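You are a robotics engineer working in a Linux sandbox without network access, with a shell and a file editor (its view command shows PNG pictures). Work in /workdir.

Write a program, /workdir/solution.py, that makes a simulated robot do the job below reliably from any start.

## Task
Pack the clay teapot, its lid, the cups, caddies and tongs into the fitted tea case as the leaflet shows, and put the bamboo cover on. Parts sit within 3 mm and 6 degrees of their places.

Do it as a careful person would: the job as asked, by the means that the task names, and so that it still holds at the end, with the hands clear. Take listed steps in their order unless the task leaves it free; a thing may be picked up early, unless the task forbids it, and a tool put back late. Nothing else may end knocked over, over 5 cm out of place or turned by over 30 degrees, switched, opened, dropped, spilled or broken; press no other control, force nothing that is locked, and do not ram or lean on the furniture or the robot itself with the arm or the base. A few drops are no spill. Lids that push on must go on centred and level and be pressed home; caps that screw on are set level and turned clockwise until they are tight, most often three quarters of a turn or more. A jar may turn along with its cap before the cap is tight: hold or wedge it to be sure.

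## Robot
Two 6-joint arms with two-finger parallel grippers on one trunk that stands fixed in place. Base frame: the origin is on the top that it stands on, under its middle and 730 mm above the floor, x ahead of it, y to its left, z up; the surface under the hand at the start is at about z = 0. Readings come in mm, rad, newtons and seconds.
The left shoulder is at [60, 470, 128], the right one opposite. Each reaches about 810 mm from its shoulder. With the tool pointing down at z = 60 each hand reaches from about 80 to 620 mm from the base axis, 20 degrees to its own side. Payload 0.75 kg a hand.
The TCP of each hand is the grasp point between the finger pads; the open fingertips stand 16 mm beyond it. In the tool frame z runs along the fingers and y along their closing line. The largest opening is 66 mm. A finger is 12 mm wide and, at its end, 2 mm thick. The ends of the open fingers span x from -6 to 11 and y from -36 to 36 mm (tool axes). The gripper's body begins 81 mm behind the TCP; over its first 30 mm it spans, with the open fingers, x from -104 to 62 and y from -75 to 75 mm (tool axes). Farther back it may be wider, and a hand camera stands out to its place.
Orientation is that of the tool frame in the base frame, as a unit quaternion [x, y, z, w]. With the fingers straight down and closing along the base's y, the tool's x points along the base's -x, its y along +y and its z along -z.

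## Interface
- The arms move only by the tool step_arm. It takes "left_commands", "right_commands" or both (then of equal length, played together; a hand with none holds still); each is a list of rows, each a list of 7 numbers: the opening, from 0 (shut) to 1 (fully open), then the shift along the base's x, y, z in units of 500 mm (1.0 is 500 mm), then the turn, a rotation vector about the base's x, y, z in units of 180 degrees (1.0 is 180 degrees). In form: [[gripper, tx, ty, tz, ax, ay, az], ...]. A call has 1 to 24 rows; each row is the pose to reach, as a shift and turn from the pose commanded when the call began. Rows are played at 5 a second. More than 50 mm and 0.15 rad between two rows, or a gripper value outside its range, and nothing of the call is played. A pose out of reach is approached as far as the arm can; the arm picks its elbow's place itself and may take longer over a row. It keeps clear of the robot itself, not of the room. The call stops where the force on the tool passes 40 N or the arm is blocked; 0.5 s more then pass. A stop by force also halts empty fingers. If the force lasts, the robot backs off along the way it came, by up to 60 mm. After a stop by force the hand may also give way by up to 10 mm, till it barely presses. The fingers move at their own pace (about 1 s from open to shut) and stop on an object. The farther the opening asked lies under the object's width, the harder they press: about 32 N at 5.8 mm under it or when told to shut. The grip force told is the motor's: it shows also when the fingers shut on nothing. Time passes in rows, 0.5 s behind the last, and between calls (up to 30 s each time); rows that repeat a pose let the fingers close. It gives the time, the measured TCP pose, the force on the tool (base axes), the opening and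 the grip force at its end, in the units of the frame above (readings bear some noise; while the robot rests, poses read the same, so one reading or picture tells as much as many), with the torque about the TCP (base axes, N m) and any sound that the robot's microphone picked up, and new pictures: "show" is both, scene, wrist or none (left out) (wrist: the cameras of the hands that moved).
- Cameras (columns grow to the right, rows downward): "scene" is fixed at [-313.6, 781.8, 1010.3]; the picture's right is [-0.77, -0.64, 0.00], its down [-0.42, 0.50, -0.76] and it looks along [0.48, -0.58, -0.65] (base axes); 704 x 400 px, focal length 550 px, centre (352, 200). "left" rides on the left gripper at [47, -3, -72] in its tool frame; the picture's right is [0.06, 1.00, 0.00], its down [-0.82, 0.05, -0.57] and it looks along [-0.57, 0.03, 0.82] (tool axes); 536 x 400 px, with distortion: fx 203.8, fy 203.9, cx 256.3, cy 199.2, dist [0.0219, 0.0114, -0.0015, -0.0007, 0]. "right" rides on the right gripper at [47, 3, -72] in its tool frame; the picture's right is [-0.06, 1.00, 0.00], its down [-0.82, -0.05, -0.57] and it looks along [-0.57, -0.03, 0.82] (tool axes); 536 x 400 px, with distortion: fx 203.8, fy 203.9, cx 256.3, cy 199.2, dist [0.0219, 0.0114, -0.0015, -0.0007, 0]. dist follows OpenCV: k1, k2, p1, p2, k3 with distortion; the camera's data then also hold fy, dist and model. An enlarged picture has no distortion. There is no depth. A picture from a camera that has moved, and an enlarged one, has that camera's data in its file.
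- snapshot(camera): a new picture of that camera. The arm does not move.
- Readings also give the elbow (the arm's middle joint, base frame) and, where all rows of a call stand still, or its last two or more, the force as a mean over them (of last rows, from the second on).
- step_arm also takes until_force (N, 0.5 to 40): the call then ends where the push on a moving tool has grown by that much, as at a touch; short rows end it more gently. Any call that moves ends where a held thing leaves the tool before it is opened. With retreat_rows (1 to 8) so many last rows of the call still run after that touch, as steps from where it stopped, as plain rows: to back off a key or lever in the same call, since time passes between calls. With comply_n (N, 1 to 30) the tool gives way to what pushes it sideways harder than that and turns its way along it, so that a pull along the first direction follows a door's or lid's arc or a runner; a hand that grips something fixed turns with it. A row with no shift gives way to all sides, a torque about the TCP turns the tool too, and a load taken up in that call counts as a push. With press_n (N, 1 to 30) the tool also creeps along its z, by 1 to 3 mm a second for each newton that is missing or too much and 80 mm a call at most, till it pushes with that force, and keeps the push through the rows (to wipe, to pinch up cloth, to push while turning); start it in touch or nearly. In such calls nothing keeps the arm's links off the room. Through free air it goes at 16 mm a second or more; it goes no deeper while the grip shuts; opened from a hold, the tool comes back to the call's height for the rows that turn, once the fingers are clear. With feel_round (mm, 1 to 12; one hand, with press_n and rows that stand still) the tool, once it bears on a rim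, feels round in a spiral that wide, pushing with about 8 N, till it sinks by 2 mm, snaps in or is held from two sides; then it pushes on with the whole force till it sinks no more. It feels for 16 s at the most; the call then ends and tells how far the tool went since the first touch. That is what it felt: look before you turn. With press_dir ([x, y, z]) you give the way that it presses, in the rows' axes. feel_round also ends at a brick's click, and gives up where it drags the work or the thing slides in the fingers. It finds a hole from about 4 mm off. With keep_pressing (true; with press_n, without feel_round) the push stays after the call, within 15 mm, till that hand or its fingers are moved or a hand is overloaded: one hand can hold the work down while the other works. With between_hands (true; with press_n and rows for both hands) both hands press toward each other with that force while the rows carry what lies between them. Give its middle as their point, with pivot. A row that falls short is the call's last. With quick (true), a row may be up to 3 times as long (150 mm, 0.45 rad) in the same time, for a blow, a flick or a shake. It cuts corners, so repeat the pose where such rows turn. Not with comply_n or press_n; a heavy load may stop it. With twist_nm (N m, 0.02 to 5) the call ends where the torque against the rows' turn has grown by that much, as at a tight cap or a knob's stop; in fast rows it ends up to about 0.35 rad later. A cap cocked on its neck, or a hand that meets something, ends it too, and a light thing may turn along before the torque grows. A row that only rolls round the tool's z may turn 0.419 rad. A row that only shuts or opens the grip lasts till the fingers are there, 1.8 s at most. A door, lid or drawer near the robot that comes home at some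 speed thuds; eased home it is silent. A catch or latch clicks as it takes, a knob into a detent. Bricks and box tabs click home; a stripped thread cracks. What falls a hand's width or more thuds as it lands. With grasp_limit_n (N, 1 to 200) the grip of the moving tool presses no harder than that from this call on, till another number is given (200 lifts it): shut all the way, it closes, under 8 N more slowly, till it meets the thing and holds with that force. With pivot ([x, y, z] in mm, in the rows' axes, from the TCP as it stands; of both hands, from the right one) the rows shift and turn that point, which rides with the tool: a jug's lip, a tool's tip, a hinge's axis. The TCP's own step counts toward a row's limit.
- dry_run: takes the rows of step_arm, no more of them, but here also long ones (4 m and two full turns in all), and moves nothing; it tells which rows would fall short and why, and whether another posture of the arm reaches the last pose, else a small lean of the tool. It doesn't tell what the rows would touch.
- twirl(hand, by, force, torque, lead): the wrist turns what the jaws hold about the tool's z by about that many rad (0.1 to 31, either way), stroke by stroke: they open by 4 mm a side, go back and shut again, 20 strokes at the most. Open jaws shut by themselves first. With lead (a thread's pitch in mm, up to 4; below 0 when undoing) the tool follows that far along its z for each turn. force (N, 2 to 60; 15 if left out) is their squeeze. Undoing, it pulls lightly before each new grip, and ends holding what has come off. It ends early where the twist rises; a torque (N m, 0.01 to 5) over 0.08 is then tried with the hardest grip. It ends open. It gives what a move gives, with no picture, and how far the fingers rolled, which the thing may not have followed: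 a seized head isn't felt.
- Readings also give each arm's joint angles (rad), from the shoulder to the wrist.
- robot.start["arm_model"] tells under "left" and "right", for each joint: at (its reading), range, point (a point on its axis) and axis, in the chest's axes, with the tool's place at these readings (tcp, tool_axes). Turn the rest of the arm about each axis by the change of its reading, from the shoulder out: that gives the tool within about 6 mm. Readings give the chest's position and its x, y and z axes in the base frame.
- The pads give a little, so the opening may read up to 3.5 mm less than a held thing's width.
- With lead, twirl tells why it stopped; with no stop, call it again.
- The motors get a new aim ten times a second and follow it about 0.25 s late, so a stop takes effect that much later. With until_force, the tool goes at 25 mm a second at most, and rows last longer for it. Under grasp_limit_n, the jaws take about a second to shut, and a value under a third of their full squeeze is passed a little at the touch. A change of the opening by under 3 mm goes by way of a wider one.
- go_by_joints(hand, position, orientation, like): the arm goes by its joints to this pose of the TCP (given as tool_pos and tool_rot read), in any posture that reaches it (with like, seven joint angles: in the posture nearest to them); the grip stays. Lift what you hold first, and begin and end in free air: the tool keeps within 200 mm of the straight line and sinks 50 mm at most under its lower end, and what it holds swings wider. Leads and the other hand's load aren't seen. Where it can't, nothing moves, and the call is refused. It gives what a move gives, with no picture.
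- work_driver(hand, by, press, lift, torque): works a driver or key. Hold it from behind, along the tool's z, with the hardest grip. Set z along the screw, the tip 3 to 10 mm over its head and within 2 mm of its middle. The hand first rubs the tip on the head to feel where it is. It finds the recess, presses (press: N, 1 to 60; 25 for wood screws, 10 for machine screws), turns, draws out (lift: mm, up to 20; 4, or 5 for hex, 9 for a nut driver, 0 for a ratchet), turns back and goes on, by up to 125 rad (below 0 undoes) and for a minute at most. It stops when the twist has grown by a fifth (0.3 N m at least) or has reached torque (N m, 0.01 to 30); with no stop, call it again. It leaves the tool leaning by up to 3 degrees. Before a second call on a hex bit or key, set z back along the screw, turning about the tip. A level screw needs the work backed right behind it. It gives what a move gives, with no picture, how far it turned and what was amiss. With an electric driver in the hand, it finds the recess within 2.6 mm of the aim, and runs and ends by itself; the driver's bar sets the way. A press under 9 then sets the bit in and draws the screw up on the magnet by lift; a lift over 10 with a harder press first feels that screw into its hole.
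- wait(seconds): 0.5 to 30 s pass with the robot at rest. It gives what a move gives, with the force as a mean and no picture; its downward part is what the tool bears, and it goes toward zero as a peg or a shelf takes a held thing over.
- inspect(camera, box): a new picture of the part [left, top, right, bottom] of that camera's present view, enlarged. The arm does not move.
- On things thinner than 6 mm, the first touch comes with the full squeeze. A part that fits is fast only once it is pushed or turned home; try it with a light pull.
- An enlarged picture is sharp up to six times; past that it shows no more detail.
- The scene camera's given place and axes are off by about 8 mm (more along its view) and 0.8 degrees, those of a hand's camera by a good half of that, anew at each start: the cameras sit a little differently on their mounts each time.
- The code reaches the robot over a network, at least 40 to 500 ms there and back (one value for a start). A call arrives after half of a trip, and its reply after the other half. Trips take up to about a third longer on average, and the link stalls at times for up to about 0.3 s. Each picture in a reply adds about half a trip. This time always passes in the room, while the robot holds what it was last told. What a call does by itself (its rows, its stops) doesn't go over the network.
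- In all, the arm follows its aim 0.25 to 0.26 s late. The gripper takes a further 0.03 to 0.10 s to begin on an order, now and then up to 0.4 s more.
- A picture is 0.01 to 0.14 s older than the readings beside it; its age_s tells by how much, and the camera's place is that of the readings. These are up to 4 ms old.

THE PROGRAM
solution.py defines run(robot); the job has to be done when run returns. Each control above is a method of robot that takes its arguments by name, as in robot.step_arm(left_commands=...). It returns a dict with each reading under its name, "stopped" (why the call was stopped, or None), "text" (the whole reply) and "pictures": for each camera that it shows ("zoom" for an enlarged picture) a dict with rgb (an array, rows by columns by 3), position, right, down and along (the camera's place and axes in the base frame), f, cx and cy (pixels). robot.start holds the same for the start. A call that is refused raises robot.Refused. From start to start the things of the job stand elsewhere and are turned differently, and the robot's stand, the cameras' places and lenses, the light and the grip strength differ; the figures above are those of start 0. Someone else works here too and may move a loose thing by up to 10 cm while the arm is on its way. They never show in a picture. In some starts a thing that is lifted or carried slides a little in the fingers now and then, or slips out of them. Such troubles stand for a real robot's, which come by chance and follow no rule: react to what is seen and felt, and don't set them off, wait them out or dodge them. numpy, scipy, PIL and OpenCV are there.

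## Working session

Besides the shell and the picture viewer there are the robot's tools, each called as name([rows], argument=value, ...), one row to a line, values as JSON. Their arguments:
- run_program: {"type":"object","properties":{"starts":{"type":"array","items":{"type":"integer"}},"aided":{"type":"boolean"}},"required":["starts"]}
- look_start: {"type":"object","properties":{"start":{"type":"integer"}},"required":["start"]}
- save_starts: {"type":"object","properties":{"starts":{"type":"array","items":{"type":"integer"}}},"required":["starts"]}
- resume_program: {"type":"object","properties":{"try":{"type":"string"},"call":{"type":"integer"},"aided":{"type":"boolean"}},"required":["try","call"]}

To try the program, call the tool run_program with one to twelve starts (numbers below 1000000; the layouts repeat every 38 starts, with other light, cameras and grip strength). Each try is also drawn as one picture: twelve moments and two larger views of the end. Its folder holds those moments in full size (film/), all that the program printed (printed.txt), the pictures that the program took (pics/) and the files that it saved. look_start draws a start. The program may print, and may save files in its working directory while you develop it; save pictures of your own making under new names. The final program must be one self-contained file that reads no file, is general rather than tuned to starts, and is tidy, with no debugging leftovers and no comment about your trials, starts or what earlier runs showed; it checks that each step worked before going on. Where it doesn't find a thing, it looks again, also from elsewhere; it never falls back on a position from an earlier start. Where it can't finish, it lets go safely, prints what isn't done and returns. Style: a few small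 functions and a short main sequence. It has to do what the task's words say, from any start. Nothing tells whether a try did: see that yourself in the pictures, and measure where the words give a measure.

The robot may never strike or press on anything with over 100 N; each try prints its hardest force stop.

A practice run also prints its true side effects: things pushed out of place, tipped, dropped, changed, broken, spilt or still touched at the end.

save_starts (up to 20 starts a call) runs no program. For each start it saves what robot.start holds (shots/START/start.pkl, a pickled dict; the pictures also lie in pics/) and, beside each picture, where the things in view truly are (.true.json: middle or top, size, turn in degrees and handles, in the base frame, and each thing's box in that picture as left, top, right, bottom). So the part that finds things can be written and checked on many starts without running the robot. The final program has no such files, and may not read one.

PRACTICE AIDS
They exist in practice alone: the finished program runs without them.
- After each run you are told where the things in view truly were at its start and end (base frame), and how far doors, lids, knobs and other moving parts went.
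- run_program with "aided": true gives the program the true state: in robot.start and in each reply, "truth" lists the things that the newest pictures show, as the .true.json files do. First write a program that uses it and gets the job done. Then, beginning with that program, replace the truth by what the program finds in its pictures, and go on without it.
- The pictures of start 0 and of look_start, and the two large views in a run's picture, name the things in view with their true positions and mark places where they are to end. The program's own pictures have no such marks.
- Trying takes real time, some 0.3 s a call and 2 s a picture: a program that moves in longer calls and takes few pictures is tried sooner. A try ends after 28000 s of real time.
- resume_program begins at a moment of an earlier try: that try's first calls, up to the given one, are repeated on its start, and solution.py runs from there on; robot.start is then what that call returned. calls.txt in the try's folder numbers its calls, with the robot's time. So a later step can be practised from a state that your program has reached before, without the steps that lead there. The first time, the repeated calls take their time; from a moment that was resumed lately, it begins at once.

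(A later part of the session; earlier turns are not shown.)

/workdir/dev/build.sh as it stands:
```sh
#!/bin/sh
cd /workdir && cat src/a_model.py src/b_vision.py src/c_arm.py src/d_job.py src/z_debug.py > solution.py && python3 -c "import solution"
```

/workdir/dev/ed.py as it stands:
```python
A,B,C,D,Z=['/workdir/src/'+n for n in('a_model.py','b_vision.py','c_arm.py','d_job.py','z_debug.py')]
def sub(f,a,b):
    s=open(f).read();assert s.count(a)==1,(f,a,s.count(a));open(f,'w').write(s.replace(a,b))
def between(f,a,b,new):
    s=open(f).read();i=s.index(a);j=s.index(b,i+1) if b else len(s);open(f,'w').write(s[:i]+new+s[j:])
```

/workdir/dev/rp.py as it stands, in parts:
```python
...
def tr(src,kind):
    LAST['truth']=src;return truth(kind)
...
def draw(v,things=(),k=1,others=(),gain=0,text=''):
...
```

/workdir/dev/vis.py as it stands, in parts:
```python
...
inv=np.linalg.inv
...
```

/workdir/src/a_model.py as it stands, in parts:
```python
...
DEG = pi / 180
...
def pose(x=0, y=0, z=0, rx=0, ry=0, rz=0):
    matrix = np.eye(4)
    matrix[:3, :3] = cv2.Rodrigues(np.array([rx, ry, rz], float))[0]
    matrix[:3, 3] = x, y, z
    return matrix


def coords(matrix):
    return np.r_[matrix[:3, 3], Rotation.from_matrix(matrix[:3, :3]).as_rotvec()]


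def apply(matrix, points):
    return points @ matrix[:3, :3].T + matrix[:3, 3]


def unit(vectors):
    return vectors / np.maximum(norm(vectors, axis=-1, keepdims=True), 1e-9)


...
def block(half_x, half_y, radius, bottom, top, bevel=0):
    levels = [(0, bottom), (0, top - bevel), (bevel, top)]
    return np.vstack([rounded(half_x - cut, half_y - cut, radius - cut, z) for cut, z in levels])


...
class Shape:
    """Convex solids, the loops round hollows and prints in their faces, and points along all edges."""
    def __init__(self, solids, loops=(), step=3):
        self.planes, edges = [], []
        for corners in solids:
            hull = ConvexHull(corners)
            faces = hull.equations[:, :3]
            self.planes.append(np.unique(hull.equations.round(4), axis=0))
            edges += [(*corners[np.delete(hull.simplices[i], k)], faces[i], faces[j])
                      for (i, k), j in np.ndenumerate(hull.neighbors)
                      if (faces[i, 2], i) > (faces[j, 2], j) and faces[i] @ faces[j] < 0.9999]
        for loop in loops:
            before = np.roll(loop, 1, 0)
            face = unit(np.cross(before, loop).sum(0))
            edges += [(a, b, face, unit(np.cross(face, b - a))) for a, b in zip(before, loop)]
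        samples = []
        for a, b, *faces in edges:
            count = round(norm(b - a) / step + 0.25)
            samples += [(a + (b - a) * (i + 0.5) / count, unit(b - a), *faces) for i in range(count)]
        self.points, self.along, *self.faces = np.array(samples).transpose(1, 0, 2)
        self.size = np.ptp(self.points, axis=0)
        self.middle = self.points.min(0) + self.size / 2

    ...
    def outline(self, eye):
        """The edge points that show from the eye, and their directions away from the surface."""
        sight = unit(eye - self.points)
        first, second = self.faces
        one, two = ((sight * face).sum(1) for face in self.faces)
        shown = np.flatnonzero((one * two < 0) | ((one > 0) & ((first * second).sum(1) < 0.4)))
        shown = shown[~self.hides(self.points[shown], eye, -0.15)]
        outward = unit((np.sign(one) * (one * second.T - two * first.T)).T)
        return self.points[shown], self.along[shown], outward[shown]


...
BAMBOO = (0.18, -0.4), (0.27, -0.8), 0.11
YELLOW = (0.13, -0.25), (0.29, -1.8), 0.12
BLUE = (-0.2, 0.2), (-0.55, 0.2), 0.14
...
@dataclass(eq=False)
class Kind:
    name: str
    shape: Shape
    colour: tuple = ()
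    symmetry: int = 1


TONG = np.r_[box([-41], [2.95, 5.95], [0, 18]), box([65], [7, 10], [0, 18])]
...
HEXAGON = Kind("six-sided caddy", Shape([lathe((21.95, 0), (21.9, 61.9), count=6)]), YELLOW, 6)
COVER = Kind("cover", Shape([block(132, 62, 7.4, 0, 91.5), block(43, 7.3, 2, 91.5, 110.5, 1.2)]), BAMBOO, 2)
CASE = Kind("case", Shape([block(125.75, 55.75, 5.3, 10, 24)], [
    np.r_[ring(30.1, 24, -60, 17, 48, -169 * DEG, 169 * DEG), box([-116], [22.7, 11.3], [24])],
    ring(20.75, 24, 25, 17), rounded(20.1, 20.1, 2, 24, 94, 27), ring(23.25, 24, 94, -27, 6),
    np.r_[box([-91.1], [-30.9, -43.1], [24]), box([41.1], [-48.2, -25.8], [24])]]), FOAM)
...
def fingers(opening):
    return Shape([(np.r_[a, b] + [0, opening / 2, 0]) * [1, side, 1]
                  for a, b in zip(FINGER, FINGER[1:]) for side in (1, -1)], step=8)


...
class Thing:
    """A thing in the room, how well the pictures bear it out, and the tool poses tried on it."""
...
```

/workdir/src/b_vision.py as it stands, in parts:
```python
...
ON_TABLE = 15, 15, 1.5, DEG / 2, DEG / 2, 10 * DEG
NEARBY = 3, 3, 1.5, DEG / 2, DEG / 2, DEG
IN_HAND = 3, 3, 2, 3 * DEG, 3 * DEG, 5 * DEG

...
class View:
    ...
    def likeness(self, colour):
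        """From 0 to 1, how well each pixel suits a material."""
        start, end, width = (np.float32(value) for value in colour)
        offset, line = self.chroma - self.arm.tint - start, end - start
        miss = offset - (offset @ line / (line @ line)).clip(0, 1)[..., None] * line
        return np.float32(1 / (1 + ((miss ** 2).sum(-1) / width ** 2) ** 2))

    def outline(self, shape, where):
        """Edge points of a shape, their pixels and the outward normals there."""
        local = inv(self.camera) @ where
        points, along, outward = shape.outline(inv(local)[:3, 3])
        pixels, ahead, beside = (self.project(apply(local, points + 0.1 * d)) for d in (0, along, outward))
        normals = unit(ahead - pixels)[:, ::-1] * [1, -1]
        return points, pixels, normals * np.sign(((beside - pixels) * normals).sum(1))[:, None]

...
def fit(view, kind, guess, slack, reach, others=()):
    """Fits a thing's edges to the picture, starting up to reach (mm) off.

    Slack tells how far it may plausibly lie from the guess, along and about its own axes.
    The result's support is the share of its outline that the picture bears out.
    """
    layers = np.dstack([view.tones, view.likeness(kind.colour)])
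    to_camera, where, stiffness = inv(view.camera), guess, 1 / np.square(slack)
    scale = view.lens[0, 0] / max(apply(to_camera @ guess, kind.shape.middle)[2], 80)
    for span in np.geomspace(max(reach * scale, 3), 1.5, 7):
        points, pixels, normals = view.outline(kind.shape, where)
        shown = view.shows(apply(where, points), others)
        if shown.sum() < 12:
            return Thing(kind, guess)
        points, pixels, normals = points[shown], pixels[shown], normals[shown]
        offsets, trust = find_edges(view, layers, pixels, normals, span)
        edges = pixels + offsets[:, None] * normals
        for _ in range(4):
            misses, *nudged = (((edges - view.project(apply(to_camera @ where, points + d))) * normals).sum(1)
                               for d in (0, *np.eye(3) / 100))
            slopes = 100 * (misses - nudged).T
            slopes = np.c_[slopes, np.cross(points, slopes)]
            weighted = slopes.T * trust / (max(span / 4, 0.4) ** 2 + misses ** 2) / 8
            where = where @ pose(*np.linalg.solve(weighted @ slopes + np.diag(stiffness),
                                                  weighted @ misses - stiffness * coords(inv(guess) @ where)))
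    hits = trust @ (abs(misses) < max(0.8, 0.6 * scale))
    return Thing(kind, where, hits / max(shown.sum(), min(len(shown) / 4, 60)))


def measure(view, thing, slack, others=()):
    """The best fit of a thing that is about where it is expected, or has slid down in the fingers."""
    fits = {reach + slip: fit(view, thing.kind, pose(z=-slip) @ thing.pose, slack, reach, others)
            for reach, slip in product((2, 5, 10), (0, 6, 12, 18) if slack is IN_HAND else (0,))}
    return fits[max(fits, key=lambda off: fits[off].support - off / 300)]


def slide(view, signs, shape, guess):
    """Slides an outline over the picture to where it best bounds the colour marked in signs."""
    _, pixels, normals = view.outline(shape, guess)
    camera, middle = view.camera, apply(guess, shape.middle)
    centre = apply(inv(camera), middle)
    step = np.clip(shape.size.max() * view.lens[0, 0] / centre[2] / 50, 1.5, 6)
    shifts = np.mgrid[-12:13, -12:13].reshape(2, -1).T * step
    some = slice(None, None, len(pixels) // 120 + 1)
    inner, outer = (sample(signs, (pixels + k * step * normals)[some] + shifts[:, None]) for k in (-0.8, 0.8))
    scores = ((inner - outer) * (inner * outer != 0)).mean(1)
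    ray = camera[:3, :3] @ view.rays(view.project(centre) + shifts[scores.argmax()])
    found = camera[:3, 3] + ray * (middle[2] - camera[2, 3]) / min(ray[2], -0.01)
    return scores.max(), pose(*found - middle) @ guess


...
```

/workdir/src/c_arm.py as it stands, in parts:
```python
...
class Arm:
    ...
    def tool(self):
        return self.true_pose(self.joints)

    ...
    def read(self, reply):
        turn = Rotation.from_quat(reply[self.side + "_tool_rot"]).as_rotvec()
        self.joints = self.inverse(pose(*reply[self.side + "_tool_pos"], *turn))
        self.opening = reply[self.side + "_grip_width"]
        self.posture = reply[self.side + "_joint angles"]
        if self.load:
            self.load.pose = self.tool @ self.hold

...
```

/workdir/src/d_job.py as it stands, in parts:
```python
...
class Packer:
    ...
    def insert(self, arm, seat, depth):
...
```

View /workdir/dev/a.png

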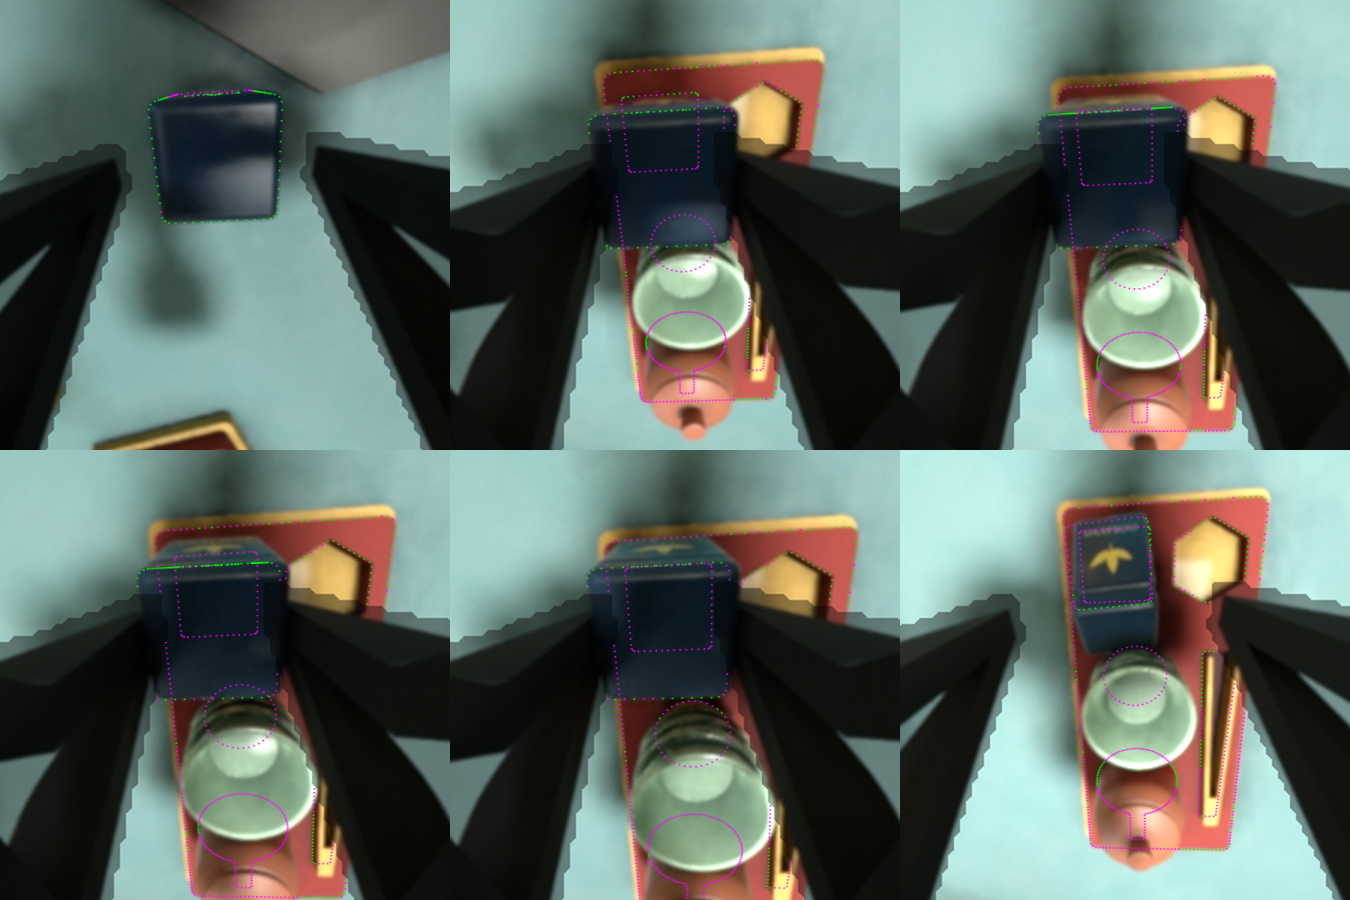

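```bash
cd /workdir; pkill -f t5.py; python3 - <<'E'
import sys;sys.path.insert(0,'dev')
from ed import *
sub(A,'''faces[i], faces[j])
''','''faces[i], faces[j], faces[j])
''')
sub(A,'unit(np.cross(face, b - a))) for','unit(np.cross(face, b - a)), face) for')
sub(A,'''        first, second = self.faces
        one, two = ((sight * face).sum(1) for face in self.faces)
        shown = np.flatnonzero((one * two < 0) | ((one > 0) & ((first * second).sum(1) < 0.4)))
''','''        first, second, _ = self.faces
        one, two, beyond = ((sight * face).sum(1) for face in self.faces)
        creases = (np.minimum(one, beyond) > 0.12) & ((first * second).sum(1) < 0.4)
        shown = np.flatnonzero((one * beyond < 0) | creases)
''')
sub(B,'IN_HAND = 3, 3, 2, 3 * DEG, 3 * DEG, 5 * DEG','''IN_HAND = 2, 2, 1.5, 1.2 * DEG, 1.2 * DEG, 3 * DEG
LOOSE = 6, 6, 5, 8 * DEG, 8 * DEG, 8 * DEG''')
between(B,'def measure','def slide','''def measure(view, thing, slack, others=()):
    """The fit of a thing about where it is expected, unless it has clearly slid or swung in the fingers."""
    starts = [(thing.pose, slack), *((pose(z=-slip) @ thing.pose, LOOSE) for slip in (0, 8, 16) if slack is IN_HAND)]
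    fits = [fit(view, thing.kind, *start, reach, others) for start in starts for reach in (2, 5, 10)]
    return max(fits, key=lambda seen: seen.support - min(norm(coords(inv(thing.pose) @ seen.pose) / slack) / 40, 0.14))


''')
E
dev/build.sh; cat > dev/t27.py <<'E'
from rp import *
import collections
def rel(T,K,seat):
    c=tr(T,CASE)[0].pose@seat;t=min(tr(T,K),key=lambda t:norm((apply(inv(c),t.centre)-K.shape.middle)*[1,1,0])-t.centre[2]/3)
    return apply(inv(c),t.centre)-K.shape.middle,t.support
O=collections.defaultdict(list)
for d in sys.argv[1:]:
  hold=None
  for f,v in fits(d,lambda f:f['kind']!='case' and f['support']>.22):
    K=f['K'];tool=v.arm.tool
    if 'take' in f['by']:last=f,v;hold=None;continue
    if hold is None:g,w=last;hold=inv(w.arm.tool)@measure(w,g['G'],ON_TABLE,g['O']).pose
    tg=f['case']@f['seat'];k='check' if 'check' in f['by'] else 'held'
    t=measure(v,Thing(K,tg if k=='check' else tool@hold),IN_HAND,f['O']);hold=inv(tool)@t.pose
    try:true,tilt=rel(v.truth,K,f['seat'])
    except Exception:continue
    row=[]
    for a in(f['T'],t):
        e=apply(inv(tg)@a.pose,K.shape.middle)-K.shape.middle-true;row+=[norm(e[:2]),e[2],abs(norm(coords(inv(tg)@a.pose)[3:5])/DEG-tilt),a.support]
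    O[k,K.name].append(row)
    if row[4]>3 or abs(row[5])>4 or row[6]>3.5:print(d[8:],v.i,k,K.name,np.array(row),tilt)
for k in sorted(O):
    x=np.array(O[k]);print('%-24s'%' '.join(k),len(x),*[n+str(np.percentile(x[:,i],p).round(1))+str(np.percentile(x[:,i+4],p).round(1)) for i,n,p in((0,'xy',[50,90,100]),(1,'z',[0,50,100]),(2,'tilt',[50,100]))],x[:,7].min().round(2))
E
cd dev; export OMP_NUM_THREADS=1; (python3 t27.py ../runs/012_start{42,45,49,51,53} > t5a.txt & python3 t27.py ../runs/012_start{61,64,65,70,72} > t5b.txt; wait); cat t5a.txt t5b.txt
```

```text
012_start42 227 held cup [ 0.98  0.97  0.4   0.58  3.81 -1.64  3.02  0.46] 0
012_start42 326 held cup [ 0.51 -0.88  0.38  0.38  3.63 -5.71  4.17  0.3 ] 1
012_start42 328 held cup [ 0.56 -0.79  1.72  0.39  3.98 -5.7   2.7   0.31] 2
012_start42 330 held cup [ 1.39  0.47  1.65  0.39  4.78 -4.29  3.01  0.3 ] 2
012_start42 332 held cup [ 0.67 -0.86  1.45  0.4   4.06 -5.52  2.98  0.32] 2
012_start45 319 held square caddy [  3.98  -1.41   3.62   0.87   6.94 -27.12   3.86   0.62] 1
012_start45 321 held square caddy [  2.72  -2.43   5.17   0.82   3.9  -28.23   3.21   0.57] 6
012_start45 323 held square caddy [  2.24  -1.87   4.48   0.81   3.03 -35.27   1.86   0.61] 5
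012_start45 325 held square caddy [  2.68  -2.04   4.69   0.85   3.52 -35.49   1.5    0.62] 5
012_start45 333 held square caddy [  4.36  -4.14   8.5    0.78   5.18 -36.31   5.1    0.62] 9
012_start45 335 held square caddy [  4.88  -5.5    9.43   0.76   5.09 -37.07   6.     0.63] 10
012_start45 337 held square caddy [  4.77  -4.31  10.51   0.84   4.58 -36.13   6.8    0.63] 11
012_start45 339 held square caddy [  4.96  -3.85  10.52   0.85   5.05 -35.83   6.81   0.62] 11
012_start45 350 check square caddy [  8.99 -11.67  40.2    0.35  10.67  -6.    41.74   0.46] 44
012_start45 488 held square caddy [  3.   -15.55  40.52   0.4   12.62 -25.82  42.31   0.12] 43
012_start45 490 held square caddy [  2.22 -15.22  39.88   0.4    8.99 -26.92  37.65   0.19] 41
012_start45 492 held square caddy [  1.4  -14.94  39.78   0.4    8.65 -26.72  36.69   0.14] 41
012_start45 494 held square caddy [  1.34 -16.42  38.08   0.35   9.15 -27.93  34.98   0.12] 40
012_start45 505 check square caddy [ 6.78 -1.74 47.17  0.55  6.77 -1.66 47.    0.56] 50
012_start45 556 held cover [ 2.2  -1.89  0.35  0.69  3.16 -6.44  1.02  0.44] 2
012_start49 103 held tongs [ 0.91  0.31  0.5   0.87  4.86 -0.88  0.4   0.77] 1
012_start49 415 held cover [ 2.45 -2.33  0.13  0.66  0.78 -6.03  0.86  0.43] 1
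012_start51 310 held cup [ 0.23 -0.77  0.17  0.56  5.44 -5.97  3.84  0.39] 1
012_start51 312 held cup [ 1.37 -0.91  0.63  0.6   6.77 -5.94  5.09  0.43] 0
012_start51 314 held cup [ 0.53  0.75  0.11  0.63  6.   -4.27  5.39  0.46] 0
012_start51 316 held cup [ 1.04  0.37  0.11  0.57  6.08 -4.81  5.41  0.45] 0
012_start51 406 held square caddy [ 1.06 -0.45  1.01  0.52  2.13 -0.83  7.46  0.42] 0
012_start51 408 held square caddy [ 0.75 -1.22  0.74  0.52  2.45 -1.29  5.63  0.45] 1
012_start51 410 held square caddy [ 0.62 -1.31  0.72  0.5   2.33 -1.41  5.86  0.42] 1
012_start51 412 held square caddy [ 0.17 -0.41  0.32  0.54  1.48 -0.19  4.61  0.43] 1
012_start53 195 held cup [ 0.3   0.55  0.99  0.51  4.36 -9.25  0.58  0.33] 0
012_start53 226 held cup [ 1.56 -0.54  0.77  0.72  4.55 -3.72  2.92  0.63] 1
012_start53 228 held cup [ 1.03 -0.16  0.13  0.68  4.74 -3.81  1.6   0.66] 2
012_start53 326 held square caddy [ 0.74  0.41  0.78  0.41  1.75 -9.28  0.7   0.15] 0
012_start53 328 held square caddy [ 1.13 -0.18  0.6   0.42  2.89 -9.96  0.67  0.17] 0
012_start53 330 held square caddy [  1.3   -0.64   0.77   0.41   3.32 -10.35   0.7    0.17] 1
012_start53 332 held square caddy [  0.79  -0.67   0.54   0.4    3.17 -10.32   0.72   0.15] 1
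012_start53 359 held six-sided caddy [ 1.07  0.35  0.76  0.61  5.14 -2.89  1.53  0.49] 1
check cover              5 xy[1.3 1.8 1.8][1.  1.9 1.9] z[-3.1 -2.7 -2.4][-3.  -2.7 -2.4] tilt[0.3 0.5][0.3 0.4] 0.75
check cup                20 xy[0.9 1.4 1.9][0.7 1.4 1.6] z[-1.9 -0.4  0.4][-1.3 -0.4  0.2] tilt[0.7 1.3][0.3 1.5] 0.55
check lid                9 xy[1.4 2.3 2.5][1.6 2.3 2.5] z[-3.2 -0.3  0.9][-1.5 -0.9 -0.5] tilt[2.2 2.3][0.9 2. ] 0.66
check six-sided caddy    5 xy[0.8 1.6 1.7][0.9 1.5 1.5] z[-2.   0.   0.9][-2.  -0.2  0.7] tilt[1.  1.2][0.7 1.2] 0.6
check square caddy       6 xy[0.7 7.9 9. ][ 1.4  8.7 10.7] z[-11.7  -0.8  -0. ][-6.  -1.  -0.5] tilt[ 0.8 47.2][ 2. 47.] 0.37
check teapot             5 xy[0.9 1.9 2.5][0.8 1.7 2.1] z[-0.   0.4  2.1][0.1 0.2 1.9] tilt[0.7 1.1][0.6 0.7] 0.65
check tongs              5 xy[0.6 0.8 0.8][0.5 0.8 0.8] z[-1.2 -0.3  2.4][-0.6 -0.1  1.8] tilt[1.7 2.5][1.4 2.3] 0.72
held cover               20 xy[1.  2.2 2.5][1.5 2.3 3.2] z[-2.7 -1.6 -1. ][-6.4 -1.6 -1. ] tilt[0.4 0.9][0.4 1. ] 0.43
held cup                 80 xy[0.7 1.3 1.9][1.  4.1 6.8] z[-2.2 -0.2  1.5][-9.3 -0.8  1.5] tilt[0.4 1.8][0.6 5.4] 0.3
held lid                 36 xy[0.9 1.5 2.1][0.8 1.4 2.1] z[-2.1  0.6  1.9][-1.5  0.5  1.8] tilt[0.6 3.1][0.7 3.4] 0.63
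held six-sided caddy     20 xy[0.9 1.3 1.4][0.9 1.4 5.1] z[-1.3  0.   1. ][-2.9 -0.2  0.9] tilt[0.4 1.4][0.4 1.7] 0.49
held square caddy        28 xy[1.4 4.5 5. ][ 3.   8.8 12.6] z[-16.4  -1.5   0.4][-37.1 -10.1  -0.2] tilt[ 1.  40.5][ 2.5 42.3] 0.12
held teapot              20 xy[1.4 2.  2.7][1.4 2.  2.7] z[-1.6 -0.1  1.6][-1.6 -0.1  1.5] tilt[0.3 0.7][0.3 0.7] 0.62
held tongs               28 xy[0.8 1.7 1.9][0.8 1.7 4.9] z[-2.2  0.   2.8][-2.2  0.   2.3] tilt[0.5 2.1][0.6 3. ] 0.61
012_start61 103 held tongs [ 2.73  0.34  0.63  0.75  8.39 -7.1   0.71  0.54] 0
012_start61 105 held tongs [ 1.58 -0.71  0.86  0.76  7.35 -8.21  1.    0.52] 1
012_start61 107 held tongs [ 1.11 -0.68  0.97  0.68  7.34 -8.07  1.67  0.38] 0
012_start61 109 held tongs [ 1.87 -0.48  0.39  0.71  5.39 -0.57  9.13  0.63] 0
012_start61 116 held tongs [ 1.09 -1.08  0.61  0.64  4.88 -1.17  5.77  0.62] 2
012_start61 118 held tongs [ 1.83 -0.99  0.09  0.72  5.04 -0.64 10.86  0.64] 1
012_start61 120 held tongs [ 1.96 -0.55  0.14  0.66  5.2  -0.25 11.87  0.61] 1
012_start61 122 held tongs [ 1.07 -0.76  0.53  0.72  2.85 -0.43 11.86  0.62] 0
012_start61 131 check tongs [ 2.21 -1.03  6.68  0.77  1.46 -0.49  4.65  0.71] 0
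012_start61 148 held tongs [ 1.44  0.93  0.39  0.76  4.62 -0.23  0.35  0.72] 3
012_start61 255 held cup [ 1.66  0.69  0.44  0.63  4.13 -1.71  4.69  0.58] 0
012_start61 257 held cup [ 0.42 -0.72  0.31  0.64  2.48 -2.99  4.46  0.56] 0
012_start61 259 held cup [ 0.66 -0.42  0.13  0.65  3.38 -2.99  4.64  0.56] 0
012_start61 261 held cup [ 0.83 -0.91  0.12  0.62  3.03 -3.67  4.63  0.56] 0
012_start61 286 held cup [ 1.04  1.25  0.17  0.54  3.13 -0.76  2.11  0.43] 0
012_start61 410 held six-sided caddy [  1.45  -0.53   0.36   0.99   1.37 -10.76   1.14   0.56] 0
012_start61 412 held six-sided caddy [ 1.46 -1.33  0.14  0.95  1.1  -7.18  4.32  0.65] 0
012_start61 414 held six-sided caddy [ 0.52  0.41  0.38  0.97  0.44 -5.23  4.57  0.67] 0
012_start61 446 held cover [ 1.32 -1.37  0.19  0.68  4.79 -1.77  0.14  0.58] 1
012_start61 448 held cover [ 0.83 -2.46  0.12  0.73  5.82 -2.56  0.06  0.73] 1
012_start61 450 held cover [ 0.6  -0.74  0.05  0.75  4.58 -0.78  0.11  0.76] 0
012_start61 452 held cover [ 0.64 -1.4   0.22  0.74  5.01 -1.46  0.28  0.75] 0
012_start64 103 held tongs [  1.16  -0.63   0.41   0.74   5.69 -10.56   1.56   0.49] 0
012_start64 198 held cup [ 0.3   0.68  0.74  0.54  8.49 -6.26  3.02  0.45] 0
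012_start64 200 held cup [ 0.53  0.02  0.74  0.55  9.01 -6.93  2.68  0.42] 1
012_start64 202 held cup [ 1.42  0.49  0.83  0.55  9.09 -6.75  2.58  0.42] 1
012_start64 204 held cup [ 0.65  0.69  0.66  0.52  9.13 -6.67  2.91  0.44] 1
012_start64 284 held cup [ 0.8  -0.34  0.26  0.51  4.66 -4.05  1.98  0.36] 1
012_start64 318 held cup [ 1.26  0.02  0.03  0.71  8.37 -7.09  5.52  0.45] 1
012_start64 320 held cup [ 1.1   0.3   0.28  0.7   8.79 -6.65  7.21  0.46] 0
012_start64 322 held cup [ 0.52 -0.48  0.35  0.67  8.3  -7.44  6.88  0.46] 0
012_start64 324 held cup [ 0.6  -0.27  0.18  0.67  8.09 -7.46  7.44  0.45] 0
012_start65 292 held cup [ 0.88  0.85  0.09  0.62  6.43 -4.67  3.    0.52] 1
012_start65 294 held cup [ 0.44 -0.48  0.3   0.64  5.74 -5.79  4.73  0.53] 0
012_start65 296 held cup [ 0.88 -0.14  0.3   0.59  6.58 -5.21  5.39  0.52] 0
012_start65 298 held cup [ 0.24  0.01  0.01  0.63  5.87 -5.07  5.36  0.47] 0
012_start65 418 held six-sided caddy [ 0.63  0.42  0.38  0.86  0.57 -4.55  2.89  0.68] 1
012_start72 353 held square caddy [  1.31   0.04   1.21   0.58   1.24 -12.59   0.6    0.27] 0
012_start72 355 held square caddy [  0.92  -1.27   0.83   0.53   1.27 -14.81   0.59   0.32] 1
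012_start72 357 held square caddy [  0.7   -0.61   0.4    0.51   1.02 -15.65   0.23   0.33] 1
012_start72 359 held square caddy [  0.88  -0.16   0.61   0.52   0.96 -12.72   0.64   0.32] 1
012_start72 384 held six-sided caddy [ 1.49  0.31  0.3   0.99  1.44 -9.67  0.3   0.56] 0
012_start72 386 held six-sided caddy [ 0.7  -1.72  0.04  0.98  0.76 -7.02  4.12  0.72] 0
012_start72 388 held six-sided caddy [ 0.39 -0.21  0.11  0.97  0.59 -5.    4.22  0.75] 0
012_start72 390 held six-sided caddy [ 0.83 -0.64  0.14  0.96  1.48 -4.85  4.51  0.7 ] 0
check cover              5 xy[1.1 2.  2.1][0.7 2.  2.2] z[-3.2 -2.6 -2. ][-3.2 -2.6 -1.9] tilt[0.3 0.5][0.5 0.7] 0.74
check cup                18 xy[0.6 1.5 2.1][0.8 1.9 2.1] z[-2.2 -0.5  0.8][-2.7 -0.5  0.2] tilt[0.7 1.1][0.6 1.7] 0.64
check lid                5 xy[1.7 2.2 2.4][1.9 2.1 2.2] z[-3.2 -0.2  0.1][-1.4 -0.8 -0.5] tilt[1.7 2.5][0.8 1.8] 0.64
check six-sided caddy    4 xy[0.6 0.7 0.7][0.5 0.7 0.8] z[-0.6 -0.2  0.7][-0.4  0.2  0.6] tilt[1.  1.1][0.6 0.7] 0.75
check square caddy       4 xy[1.1 1.3 1.3][0.9 1.2 1.3] z[-0.8 -0.6 -0.2][-0.9 -0.5 -0.3] tilt[0.6 1.7][0.2 0.3] 0.39
check teapot             4 xy[1. 1. 1.][1.  1.1 1.2] z[-0.4  0.5  1.1][-0.5  0.2  1. ] tilt[0.7 1.5][0.2 0.8] 0.71
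check tongs              7 xy[0.9 1.6 2.2][0.8 1.6 1.7] z[-3.7 -0.8  2.2][-0.7 -0.4  0.1] tilt[2.7 6.7][1.6 4.7] 0.71
held cover               20 xy[1.2 1.7 2.1][1.6 4.8 5.8] z[-2.5 -1.4 -0.7][-2.6 -1.5 -0.8] tilt[0.4 1. ][0.4 0.9] 0.58
held cup                 72 xy[0.6 1.3 2.5][1.1 7.9 9.1] z[-2.1 -0.1  1.3][-7.5 -0.7  1.1] tilt[0.4 1. ][0.7 7.4] 0.36
held lid                 20 xy[1.  1.3 1.8][1.  1.3 1.8] z[-0.7  0.8  2. ][-0.8  0.6  1.9] tilt[0.6 1.8][0.6 1.9] 0.63
held six-sided caddy     16 xy[1.  1.5 1.7][1.1 1.5 1.6] z[-1.7 -0.4  0.5][-10.8  -4.2   0. ] tilt[0.2 0.7][1.2 4.6] 0.56
held square caddy        16 xy[1.4 2.1 2.6][1.4 2.2 2.7] z[-2.1 -0.7  0.1][-15.7  -0.8   0.1] tilt[0.5 1.2][0.5 1. ] 0.27
held teapot              20 xy[1.3 1.7 2.8][1.4 1.7 2.8] z[-1.3 -0.3  1.3][-1.3 -0.3  1.4] tilt[0.4 0.7][0.4 0.7] 0.65
held tongs               32 xy[1.1 1.9 2.7][1.2 5.7 8.4] z[-2.3 -0.4  1.9][-10.6  -0.5   0.7] tilt[0.6 1.7][ 0.7 11.9] 0.38
```

```bash
cd /workdir; cat > dev/t27.py <<'E'
from rp import *
import collections,multiprocessing as mp
def rel(T,K,seat):
    c=tr(T,CASE)[0].pose@seat;t=min(tr(T,K),key=lambda t:norm((apply(inv(c),t.centre)-K.shape.middle)*[1,1,0])-t.centre[2]/3)
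    return apply(inv(c),t.centre)-K.shape.middle,t.support
UPBY=float(sys.argv[1])
def one(d):
  hold=None;O=[]
  for f,v in fits(d,lambda f:f['kind']!='case' and f['support']>.22 and 'take' not in f['by']):
    K=f['K'];tool=v.arm.tool
    if hold is None or v.i>last+12:hold=inv(tool)@pose(z=UPBY)@f['guess']
    last=v.i;tg=f['case']@f['seat'];k='check' if 'check' in f['by'] else 'held'
    t=measure(v,Thing(K,tg if k=='check' else tool@hold),IN_HAND,f['O']);hold=inv(tool)@t.pose
    try:true,tilt=rel(v.truth,K,f['seat'])
    except Exception:continue
    if tilt>20:continue
    row=[]
    for a in(f['T'],t):
        e=apply(inv(tg)@a.pose,K.shape.middle)-K.shape.middle-true;row+=[norm(e[:2]),e[2],abs(norm(coords(inv(tg)@a.pose)[3:5])/DEG-tilt),a.support]
    O.append(((k,K.name[:6]),row,d[-2:]+':%d'%v.i))
  return O
A=sum(mp.Pool(2).map(one,sys.argv[2:]),[])
for k in sorted({a[0] for a in A}):
    x=np.array([a[1] for a in A if a[0]==k]);bad=[a[2] for a in A if a[0]==k and(a[1][4]>3 or abs(a[1][5])>4 or a[1][6]>3.5)]
    print('%-13s'%' '.join(k),len(x),*[n+str(np.percentile(x[:,i+4],p).round(1)) for i,n,p in((0,'xy',[50,90,100]),(1,'z',[0,50,100]),(2,'tilt',[50,100]))],x[:,7].min().round(2),len(bad),*bad[::3][:4])
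E
cd dev; export OMP_NUM_THREADS=1; python3 t27.py 0 ../runs/012_start{42,45,49,51,53,61,64,65,70,72}; python3 t27.py 11 ../runs/012_start{42,45,49,51,53,61,64,65,70,72} | grep held
```

```text
check cover   10 xy[0.9 1.9 2.2] z[-3.2 -2.7 -1.9] tilt[0.3 0.7] 0.74 0
check cup     38 xy[0.7 1.6 2.1] z[-2.7 -0.5  0.2] tilt[0.4 1.7] 0.55 0
check lid     14 xy[1.8 2.2 2.5] z[-1.5 -0.8 -0.5] tilt[0.9 2. ] 0.64 0
check six-si  9 xy[0.5 1.4 1.5] z[-2.  -0.1  0.7] tilt[0.6 1.2] 0.6 0
check square  8 xy[0.9 1.5 1.8] z[-1.1 -0.6 -0.3] tilt[0.3 3.2] 0.37 0
check teapot  9 xy[1.  1.4 2.1] z[-0.5  0.2  1.9] tilt[0.5 0.8] 0.65 0
check tongs   12 xy[0.7 1.4 1.7] z[-0.7 -0.2  1.8] tilt[1.4 4.7] 0.71 1 61:131
held cover    40 xy[1.1 1.7 2.5] z[-2.6 -1.5 -0.7] tilt[0.4 1. ] 0.64 0
held cup      152 xy[0.7 1.3 2.5] z[-2.1 -0.2  1.5] tilt[0.4 1.7] 0.39 0
held lid      56 xy[0.9 1.4 2.1] z[-1.4  0.7  2. ] tilt[0.7 3.5] 0.63 0
held six-si   36 xy[0.9 1.4 1.7] z[-1.7 -0.3  1. ] tilt[0.3 1.6] 0.52 0
held square   40 xy[1.3 4.4 5. ] z[-5.6 -0.8  0.4] tilt[0.7 9.8] 0.4 8 45:319 45:325 45:337
held teapot   40 xy[1.4 2.  2.8] z[-1.6 -0.2  1.6] tilt[0.4 0.7] 0.63 0
held tongs    60 xy[1.  1.8 2.8] z[-2.2 -0.   2.8] tilt[0.6 3.2] 0.55 0
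held cover    40 xy[1.4 2.1 3.4] z[-2.6 -1.5 -0.7] tilt[0.4 1. ] 0.64 1 49:415
held cup      152 xy[0.7 1.4 2.5] z[-2.2 -0.3  1.5] tilt[0.4 2.3] 0.37 0
held lid      56 xy[0.9 1.4 2.1] z[-0.6  0.7  2. ] tilt[0.7 3.5] 0.64 1 53:168
held six-si   36 xy[0.9 1.4 1.7] z[-1.7 -0.3  1.1] tilt[0.3 1.7] 0.52 0
held square   40 xy[1.3 3.8 5. ] z[-5.5 -0.7  0.4] tilt[ 0.8 10.3] 0.4 8 45:319 45:325 45:337
held teapot   40 xy[1.3 1.9 2.7] z[-1.6 -0.2  1.6] tilt[0.3 0.7] 0.63 0
held tongs    60 xy[1.  1.8 2.8] z[-2.2 -0.1  2.8] tilt[0.6 3.2] 0.55 0
```

```bash
cd /workdir; cat > dev/t22.py <<'E'
from rp import *
import collections
D=[(f,v) for s in(42,49,51,53,61,64,72) for f,v in fits('../runs/012_start%d'%s,lambda f:f['kind']=='cover') if f['support']>.4]
for a,b,h,e in [(132,62,91.5,0),(132,62,92,1.5),(132,62,92,2.5),(131.3,61.3,91.5,0),(131,61,92,0),(132,61,92,0)]:
    COVER.shape=Shape([block(a,b,7.4,0,h,e),block(43,7.3,2,h,111,1.2)]);o=collections.defaultdict(list)
    for f,v in D:
        t=measure(v,f['G'],tuple(list(f['slack'])),f['O']);k='take' if 'take' in f['by'] else 'check' if 'check' in f['by'] else 'held'
        o[k].append(t.support)
        if k=='check':o['z'].append(coords(inv(f['case']@f['seat'])@t.pose)[2])
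        if k=='take':o['t'].append(t.pose[2,3])
    print(a,b,h,e,[float(round(np.mean(o[k]),3)) for k in('take','held','check')],np.array(o['z']).round(1),np.array(o['t'][2::3]).round(1))
COVER.shape=Shape([block(132,62,7.4,0,92,1.5),block(43,7.3,2,92,111,1.2)])
ims=[draw(v,[measure(v,f['G'],tuple(list(f['slack'])),f['O'])],1.3) for f,v in(D[0],D[3],D[6],D[7])]
cv2.imwrite('a.png',np.vstack([np.hstack(ims[:2]),np.hstack(ims[2:])]))
E
cd dev; OMP_NUM_THREADS=1 python3 t22.py
```

```text
132 62 91.5 0 [0.717, 0.737, 0.785] [-1.9 -2.3 -1.8 -1.7 -1.8 -1.7 -1.2] [ 0.5 -1.9 -1.5  0.3  1.9 -1.3 -0.7]
132 62 92 1.5 [0.722, 0.753, 0.789] [-1.  -1.3 -0.8 -0.7 -0.8 -0.7 -0.2] [ 1.2 -1.1 -0.6  1.2  2.7 -0.4  0. ]
132 62 92 2.5 [0.722, 0.767, 0.796] [-0.  -0.3  0.1  0.3  0.2  0.2  0.8] [ 2.  -0.2  0.4  2.2  3.5  0.5  0.8]
131.3 61.3 91.5 0 [0.725, 0.754, 0.792] [-0.8 -0.7 -0.3 -0.2 -0.7 -0.2 -0.1] [ 1.1 -1.1 -0.7  1.1  2.5 -0.5 -0.1]
131 61 92 0 [0.722, 0.745, 0.787] [-0.9 -0.6 -0.1 -0.1 -0.7 -0.1 -0.1] [ 0.8 -1.3 -0.9  0.9  2.2 -0.6 -0.4]
132 61 92 0 [0.717, 0.744, 0.783] [-0.8 -0.6 -0.1 -0.2 -0.7 -0.  -0.1] [ 0.8 -1.3 -0.9  0.8  2.2 -0.6 -0.4]
```

View /workdir/dev/a.png

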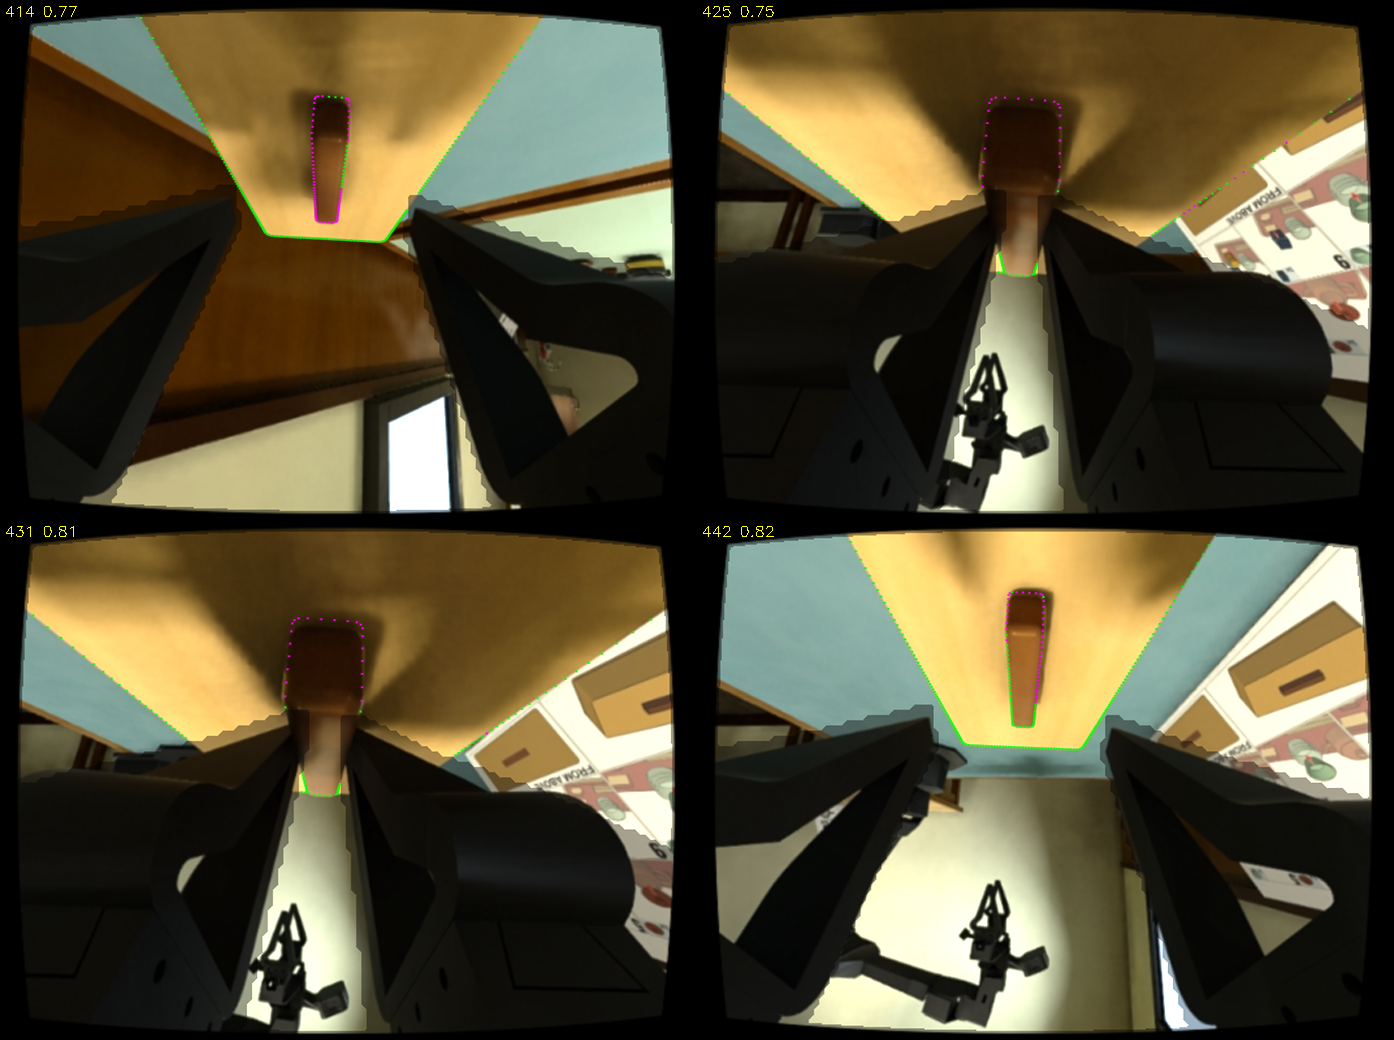

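```bash
cd /workdir; python3 - <<'E'
import sys;sys.path.insert(0,'dev')
from ed import *
sub(A,'''    symmetry: int = 1
''','''    symmetry: int = 1
    trim: tuple = ()
''')
sub(A,'''class Kind:
''','''class Kind:
    """A shape with its main colour, how often it repeats in a turn, and any second colour."""
''')
sub(A,'YELLOW = ','WALNUT = (0.42, -0.96), (0.62, -0.6), 0.2\nYELLOW = ')
sub(A,'BAMBOO, 2)','BAMBOO, 2, WALNUT)')
sub(B,'''    layers = np.dstack([view.tones, view.likeness(kind.colour)])
''','''    layers = view.layers(kind)
''')
sub(B,'''    def outline(self, shape''','''    @lru_cache(8)
    def layers(self, kind):
        """The picture's tones, and how well each pixel suits a kind of thing."""
        return np.dstack([self.tones, np.maximum(self.likeness(kind.colour), self.likeness(kind.trim or kind.colour))])

    def outline(self, shape''')
E
dev/build.sh; cat > dev/t22.py <<'E'
from rp import *
import collections
D=[(f,v) for s in(42,45,49,51,53,61,64,65,72) for f,v in fits('../runs/012_start%d'%s,lambda f:f['kind']=='cover') if f['support']>.4]
for l,w,r,e in [(43,7.3,2,1.2),(42,7.3,2,1.2),(42,7,3,2.5),(41,7,3,2.5),(42,7.5,3,2.5),(42.5,7.5,4,3)]:
    COVER.shape=Shape([block(132,62,7.4,0,92,2.3),block(l,w,r,92,111,e)]);o=collections.defaultdict(list)
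    for f,v in D:
        t=measure(v,f['G'],tuple(list(f['slack'])),f['O']);k='take' if 'take' in f['by'] else 'check' if 'check' in f['by'] else 'held'
        o[k].append(t.support)
        if k!='take':o[k[0]].append(apply(inv(f['case']@f['seat'])@t.pose,COVER.shape.middle)-apply(inv(tr(v.truth,CASE)[0].pose@f['seat']),tr(v.truth,COVER)[0].centre))
    print(l,w,r,e,[float(round(np.mean(o[k]),3)) for k in('take','held','check')],*[g(o[k],0).round(1) for k in 'hc' for g in(np.mean,np.std)])
E
cd dev; OMP_NUM_THREADS=1 python3 t22.py
```

```text
43 7.3 2 1.2 [0.905, 0.872, 0.909] [-0.1  0.4  0.1] [1.6 0.7 0.5] [-0.3  0.2 -0.7] [1.2 0.4 0.3]
42 7.3 2 1.2 [0.902, 0.87, 0.898] [-0.2  0.4  0.2] [2.  0.7 0.5] [-0.1  0.2 -0.6] [1.  0.4 0.3]
42 7 3 2.5 [0.796, 0.755, 0.872] [-0.1  0.3  0.2] [1.9 0.8 0.5] [ 0.   0.1 -0.6] [1.1 0.4 0.3]
41 7 3 2.5 [0.792, 0.743, 0.865] [-0.3  0.3  0.2] [2.5 0.8 0.5] [ 0.1  0.1 -0.6] [1.5 0.4 0.3]
42 7.5 3 2.5 [0.905, 0.87, 0.9] [-0.1  0.4  0.2] [2.1 0.7 0.5] [ 0.1  0.2 -0.6] [1.1 0.4 0.3]
42.5 7.5 4 3 [0.89, 0.841, 0.885] [0.  0.4 0.2] [2.  0.7 0.5] [-0.1  0.2 -0.6] [1.  0.4 0.3]
```

```bash
cd /workdir/dev; python3 - <<'E'
s=open('t22.py').read()
s=s.replace("[(43,7.3,2,1.2),(42,7.3,2,1.2),(42,7,3,2.5),(41,7,3,2.5),(42,7.5,3,2.5),(42.5,7.5,4,3)]","[(42.5,7.5,3,2),(43.5,7.5,3,2),(44.5,7.5,3,2)]")
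s=s.replace("o[k[0]].append(apply(","o[k[0]].append(np.r_[np.sign(v.arm.tool[:3,0]@t.pose[:3,0]),1,1]*(apply(").replace("[0].centre))","[0].centre)))")
s+="    print(np.array(o['h'])[:,0].reshape(-1,4).mean(1).round(1),np.array(o['c'])[:,0].round(1))\n"
open('t22.py','w').write(s)
E
OMP_NUM_THREADS=1 python3 t22.py; grep -h "PLAN cover" ../runs/012*/notes.txt | cut -c1-32 | paste -sd' '
```

```text
42.5 7.5 3 2 [0.91, 0.88, 0.914] [1.5 0.4 0.2] [1.  0.7 0.5] [ 0.7  0.2 -0.6] [0.4 0.4 0.3]
[0.8 1.3 2.1 1.  1.1 0.4 3.2 2.3 2.4 0.8] [1.4 0.  1.2 0.5 0.5 0.9 0.3 1.  0.8 0.7]
43.5 7.5 3 2 [0.918, 0.894, 0.926] [0.9 0.4 0.1] [1.  0.7 0.5] [ 0.6  0.2 -0.7] [0.9 0.4 0.3]
[ 1.   1.2  1.2  0.6  0.4 -0.5  2.3  1.6  1.5 -0.1] [ 1.9 -0.6  0.4 -0.2 -0.3  2.   0.2  0.3  0.2  2.1]
44.5 7.5 3 2 [0.899, 0.897, 0.909] [0.5 0.4 0.1] [1.  0.6 0.5] [ 0.6  0.2 -0.7] [0.9 0.4 0.4]
[ 0.2  0.3  1.6  0.6  0.9 -0.8  1.4  1.   0.6 -0.5] [ 2.   0.  -0.3 -0.8  0.9  1.6  1.1 -0.4  0.6  1.4]
406 PLAN cover left lean -40.00  537 PLAN cover left lean -20.00  396 PLAN cover left lean -20.00  455 PLAN cover left lean -20.00  377 PLAN cover left lean -30.00  428 PLAN cover left lean -40.00  431 PLAN cover left lean -20.00  434 PLAN cover left lean -20.00  475 PLAN cover left lean -20.00  402 PLAN cover left lean -40.00 
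```

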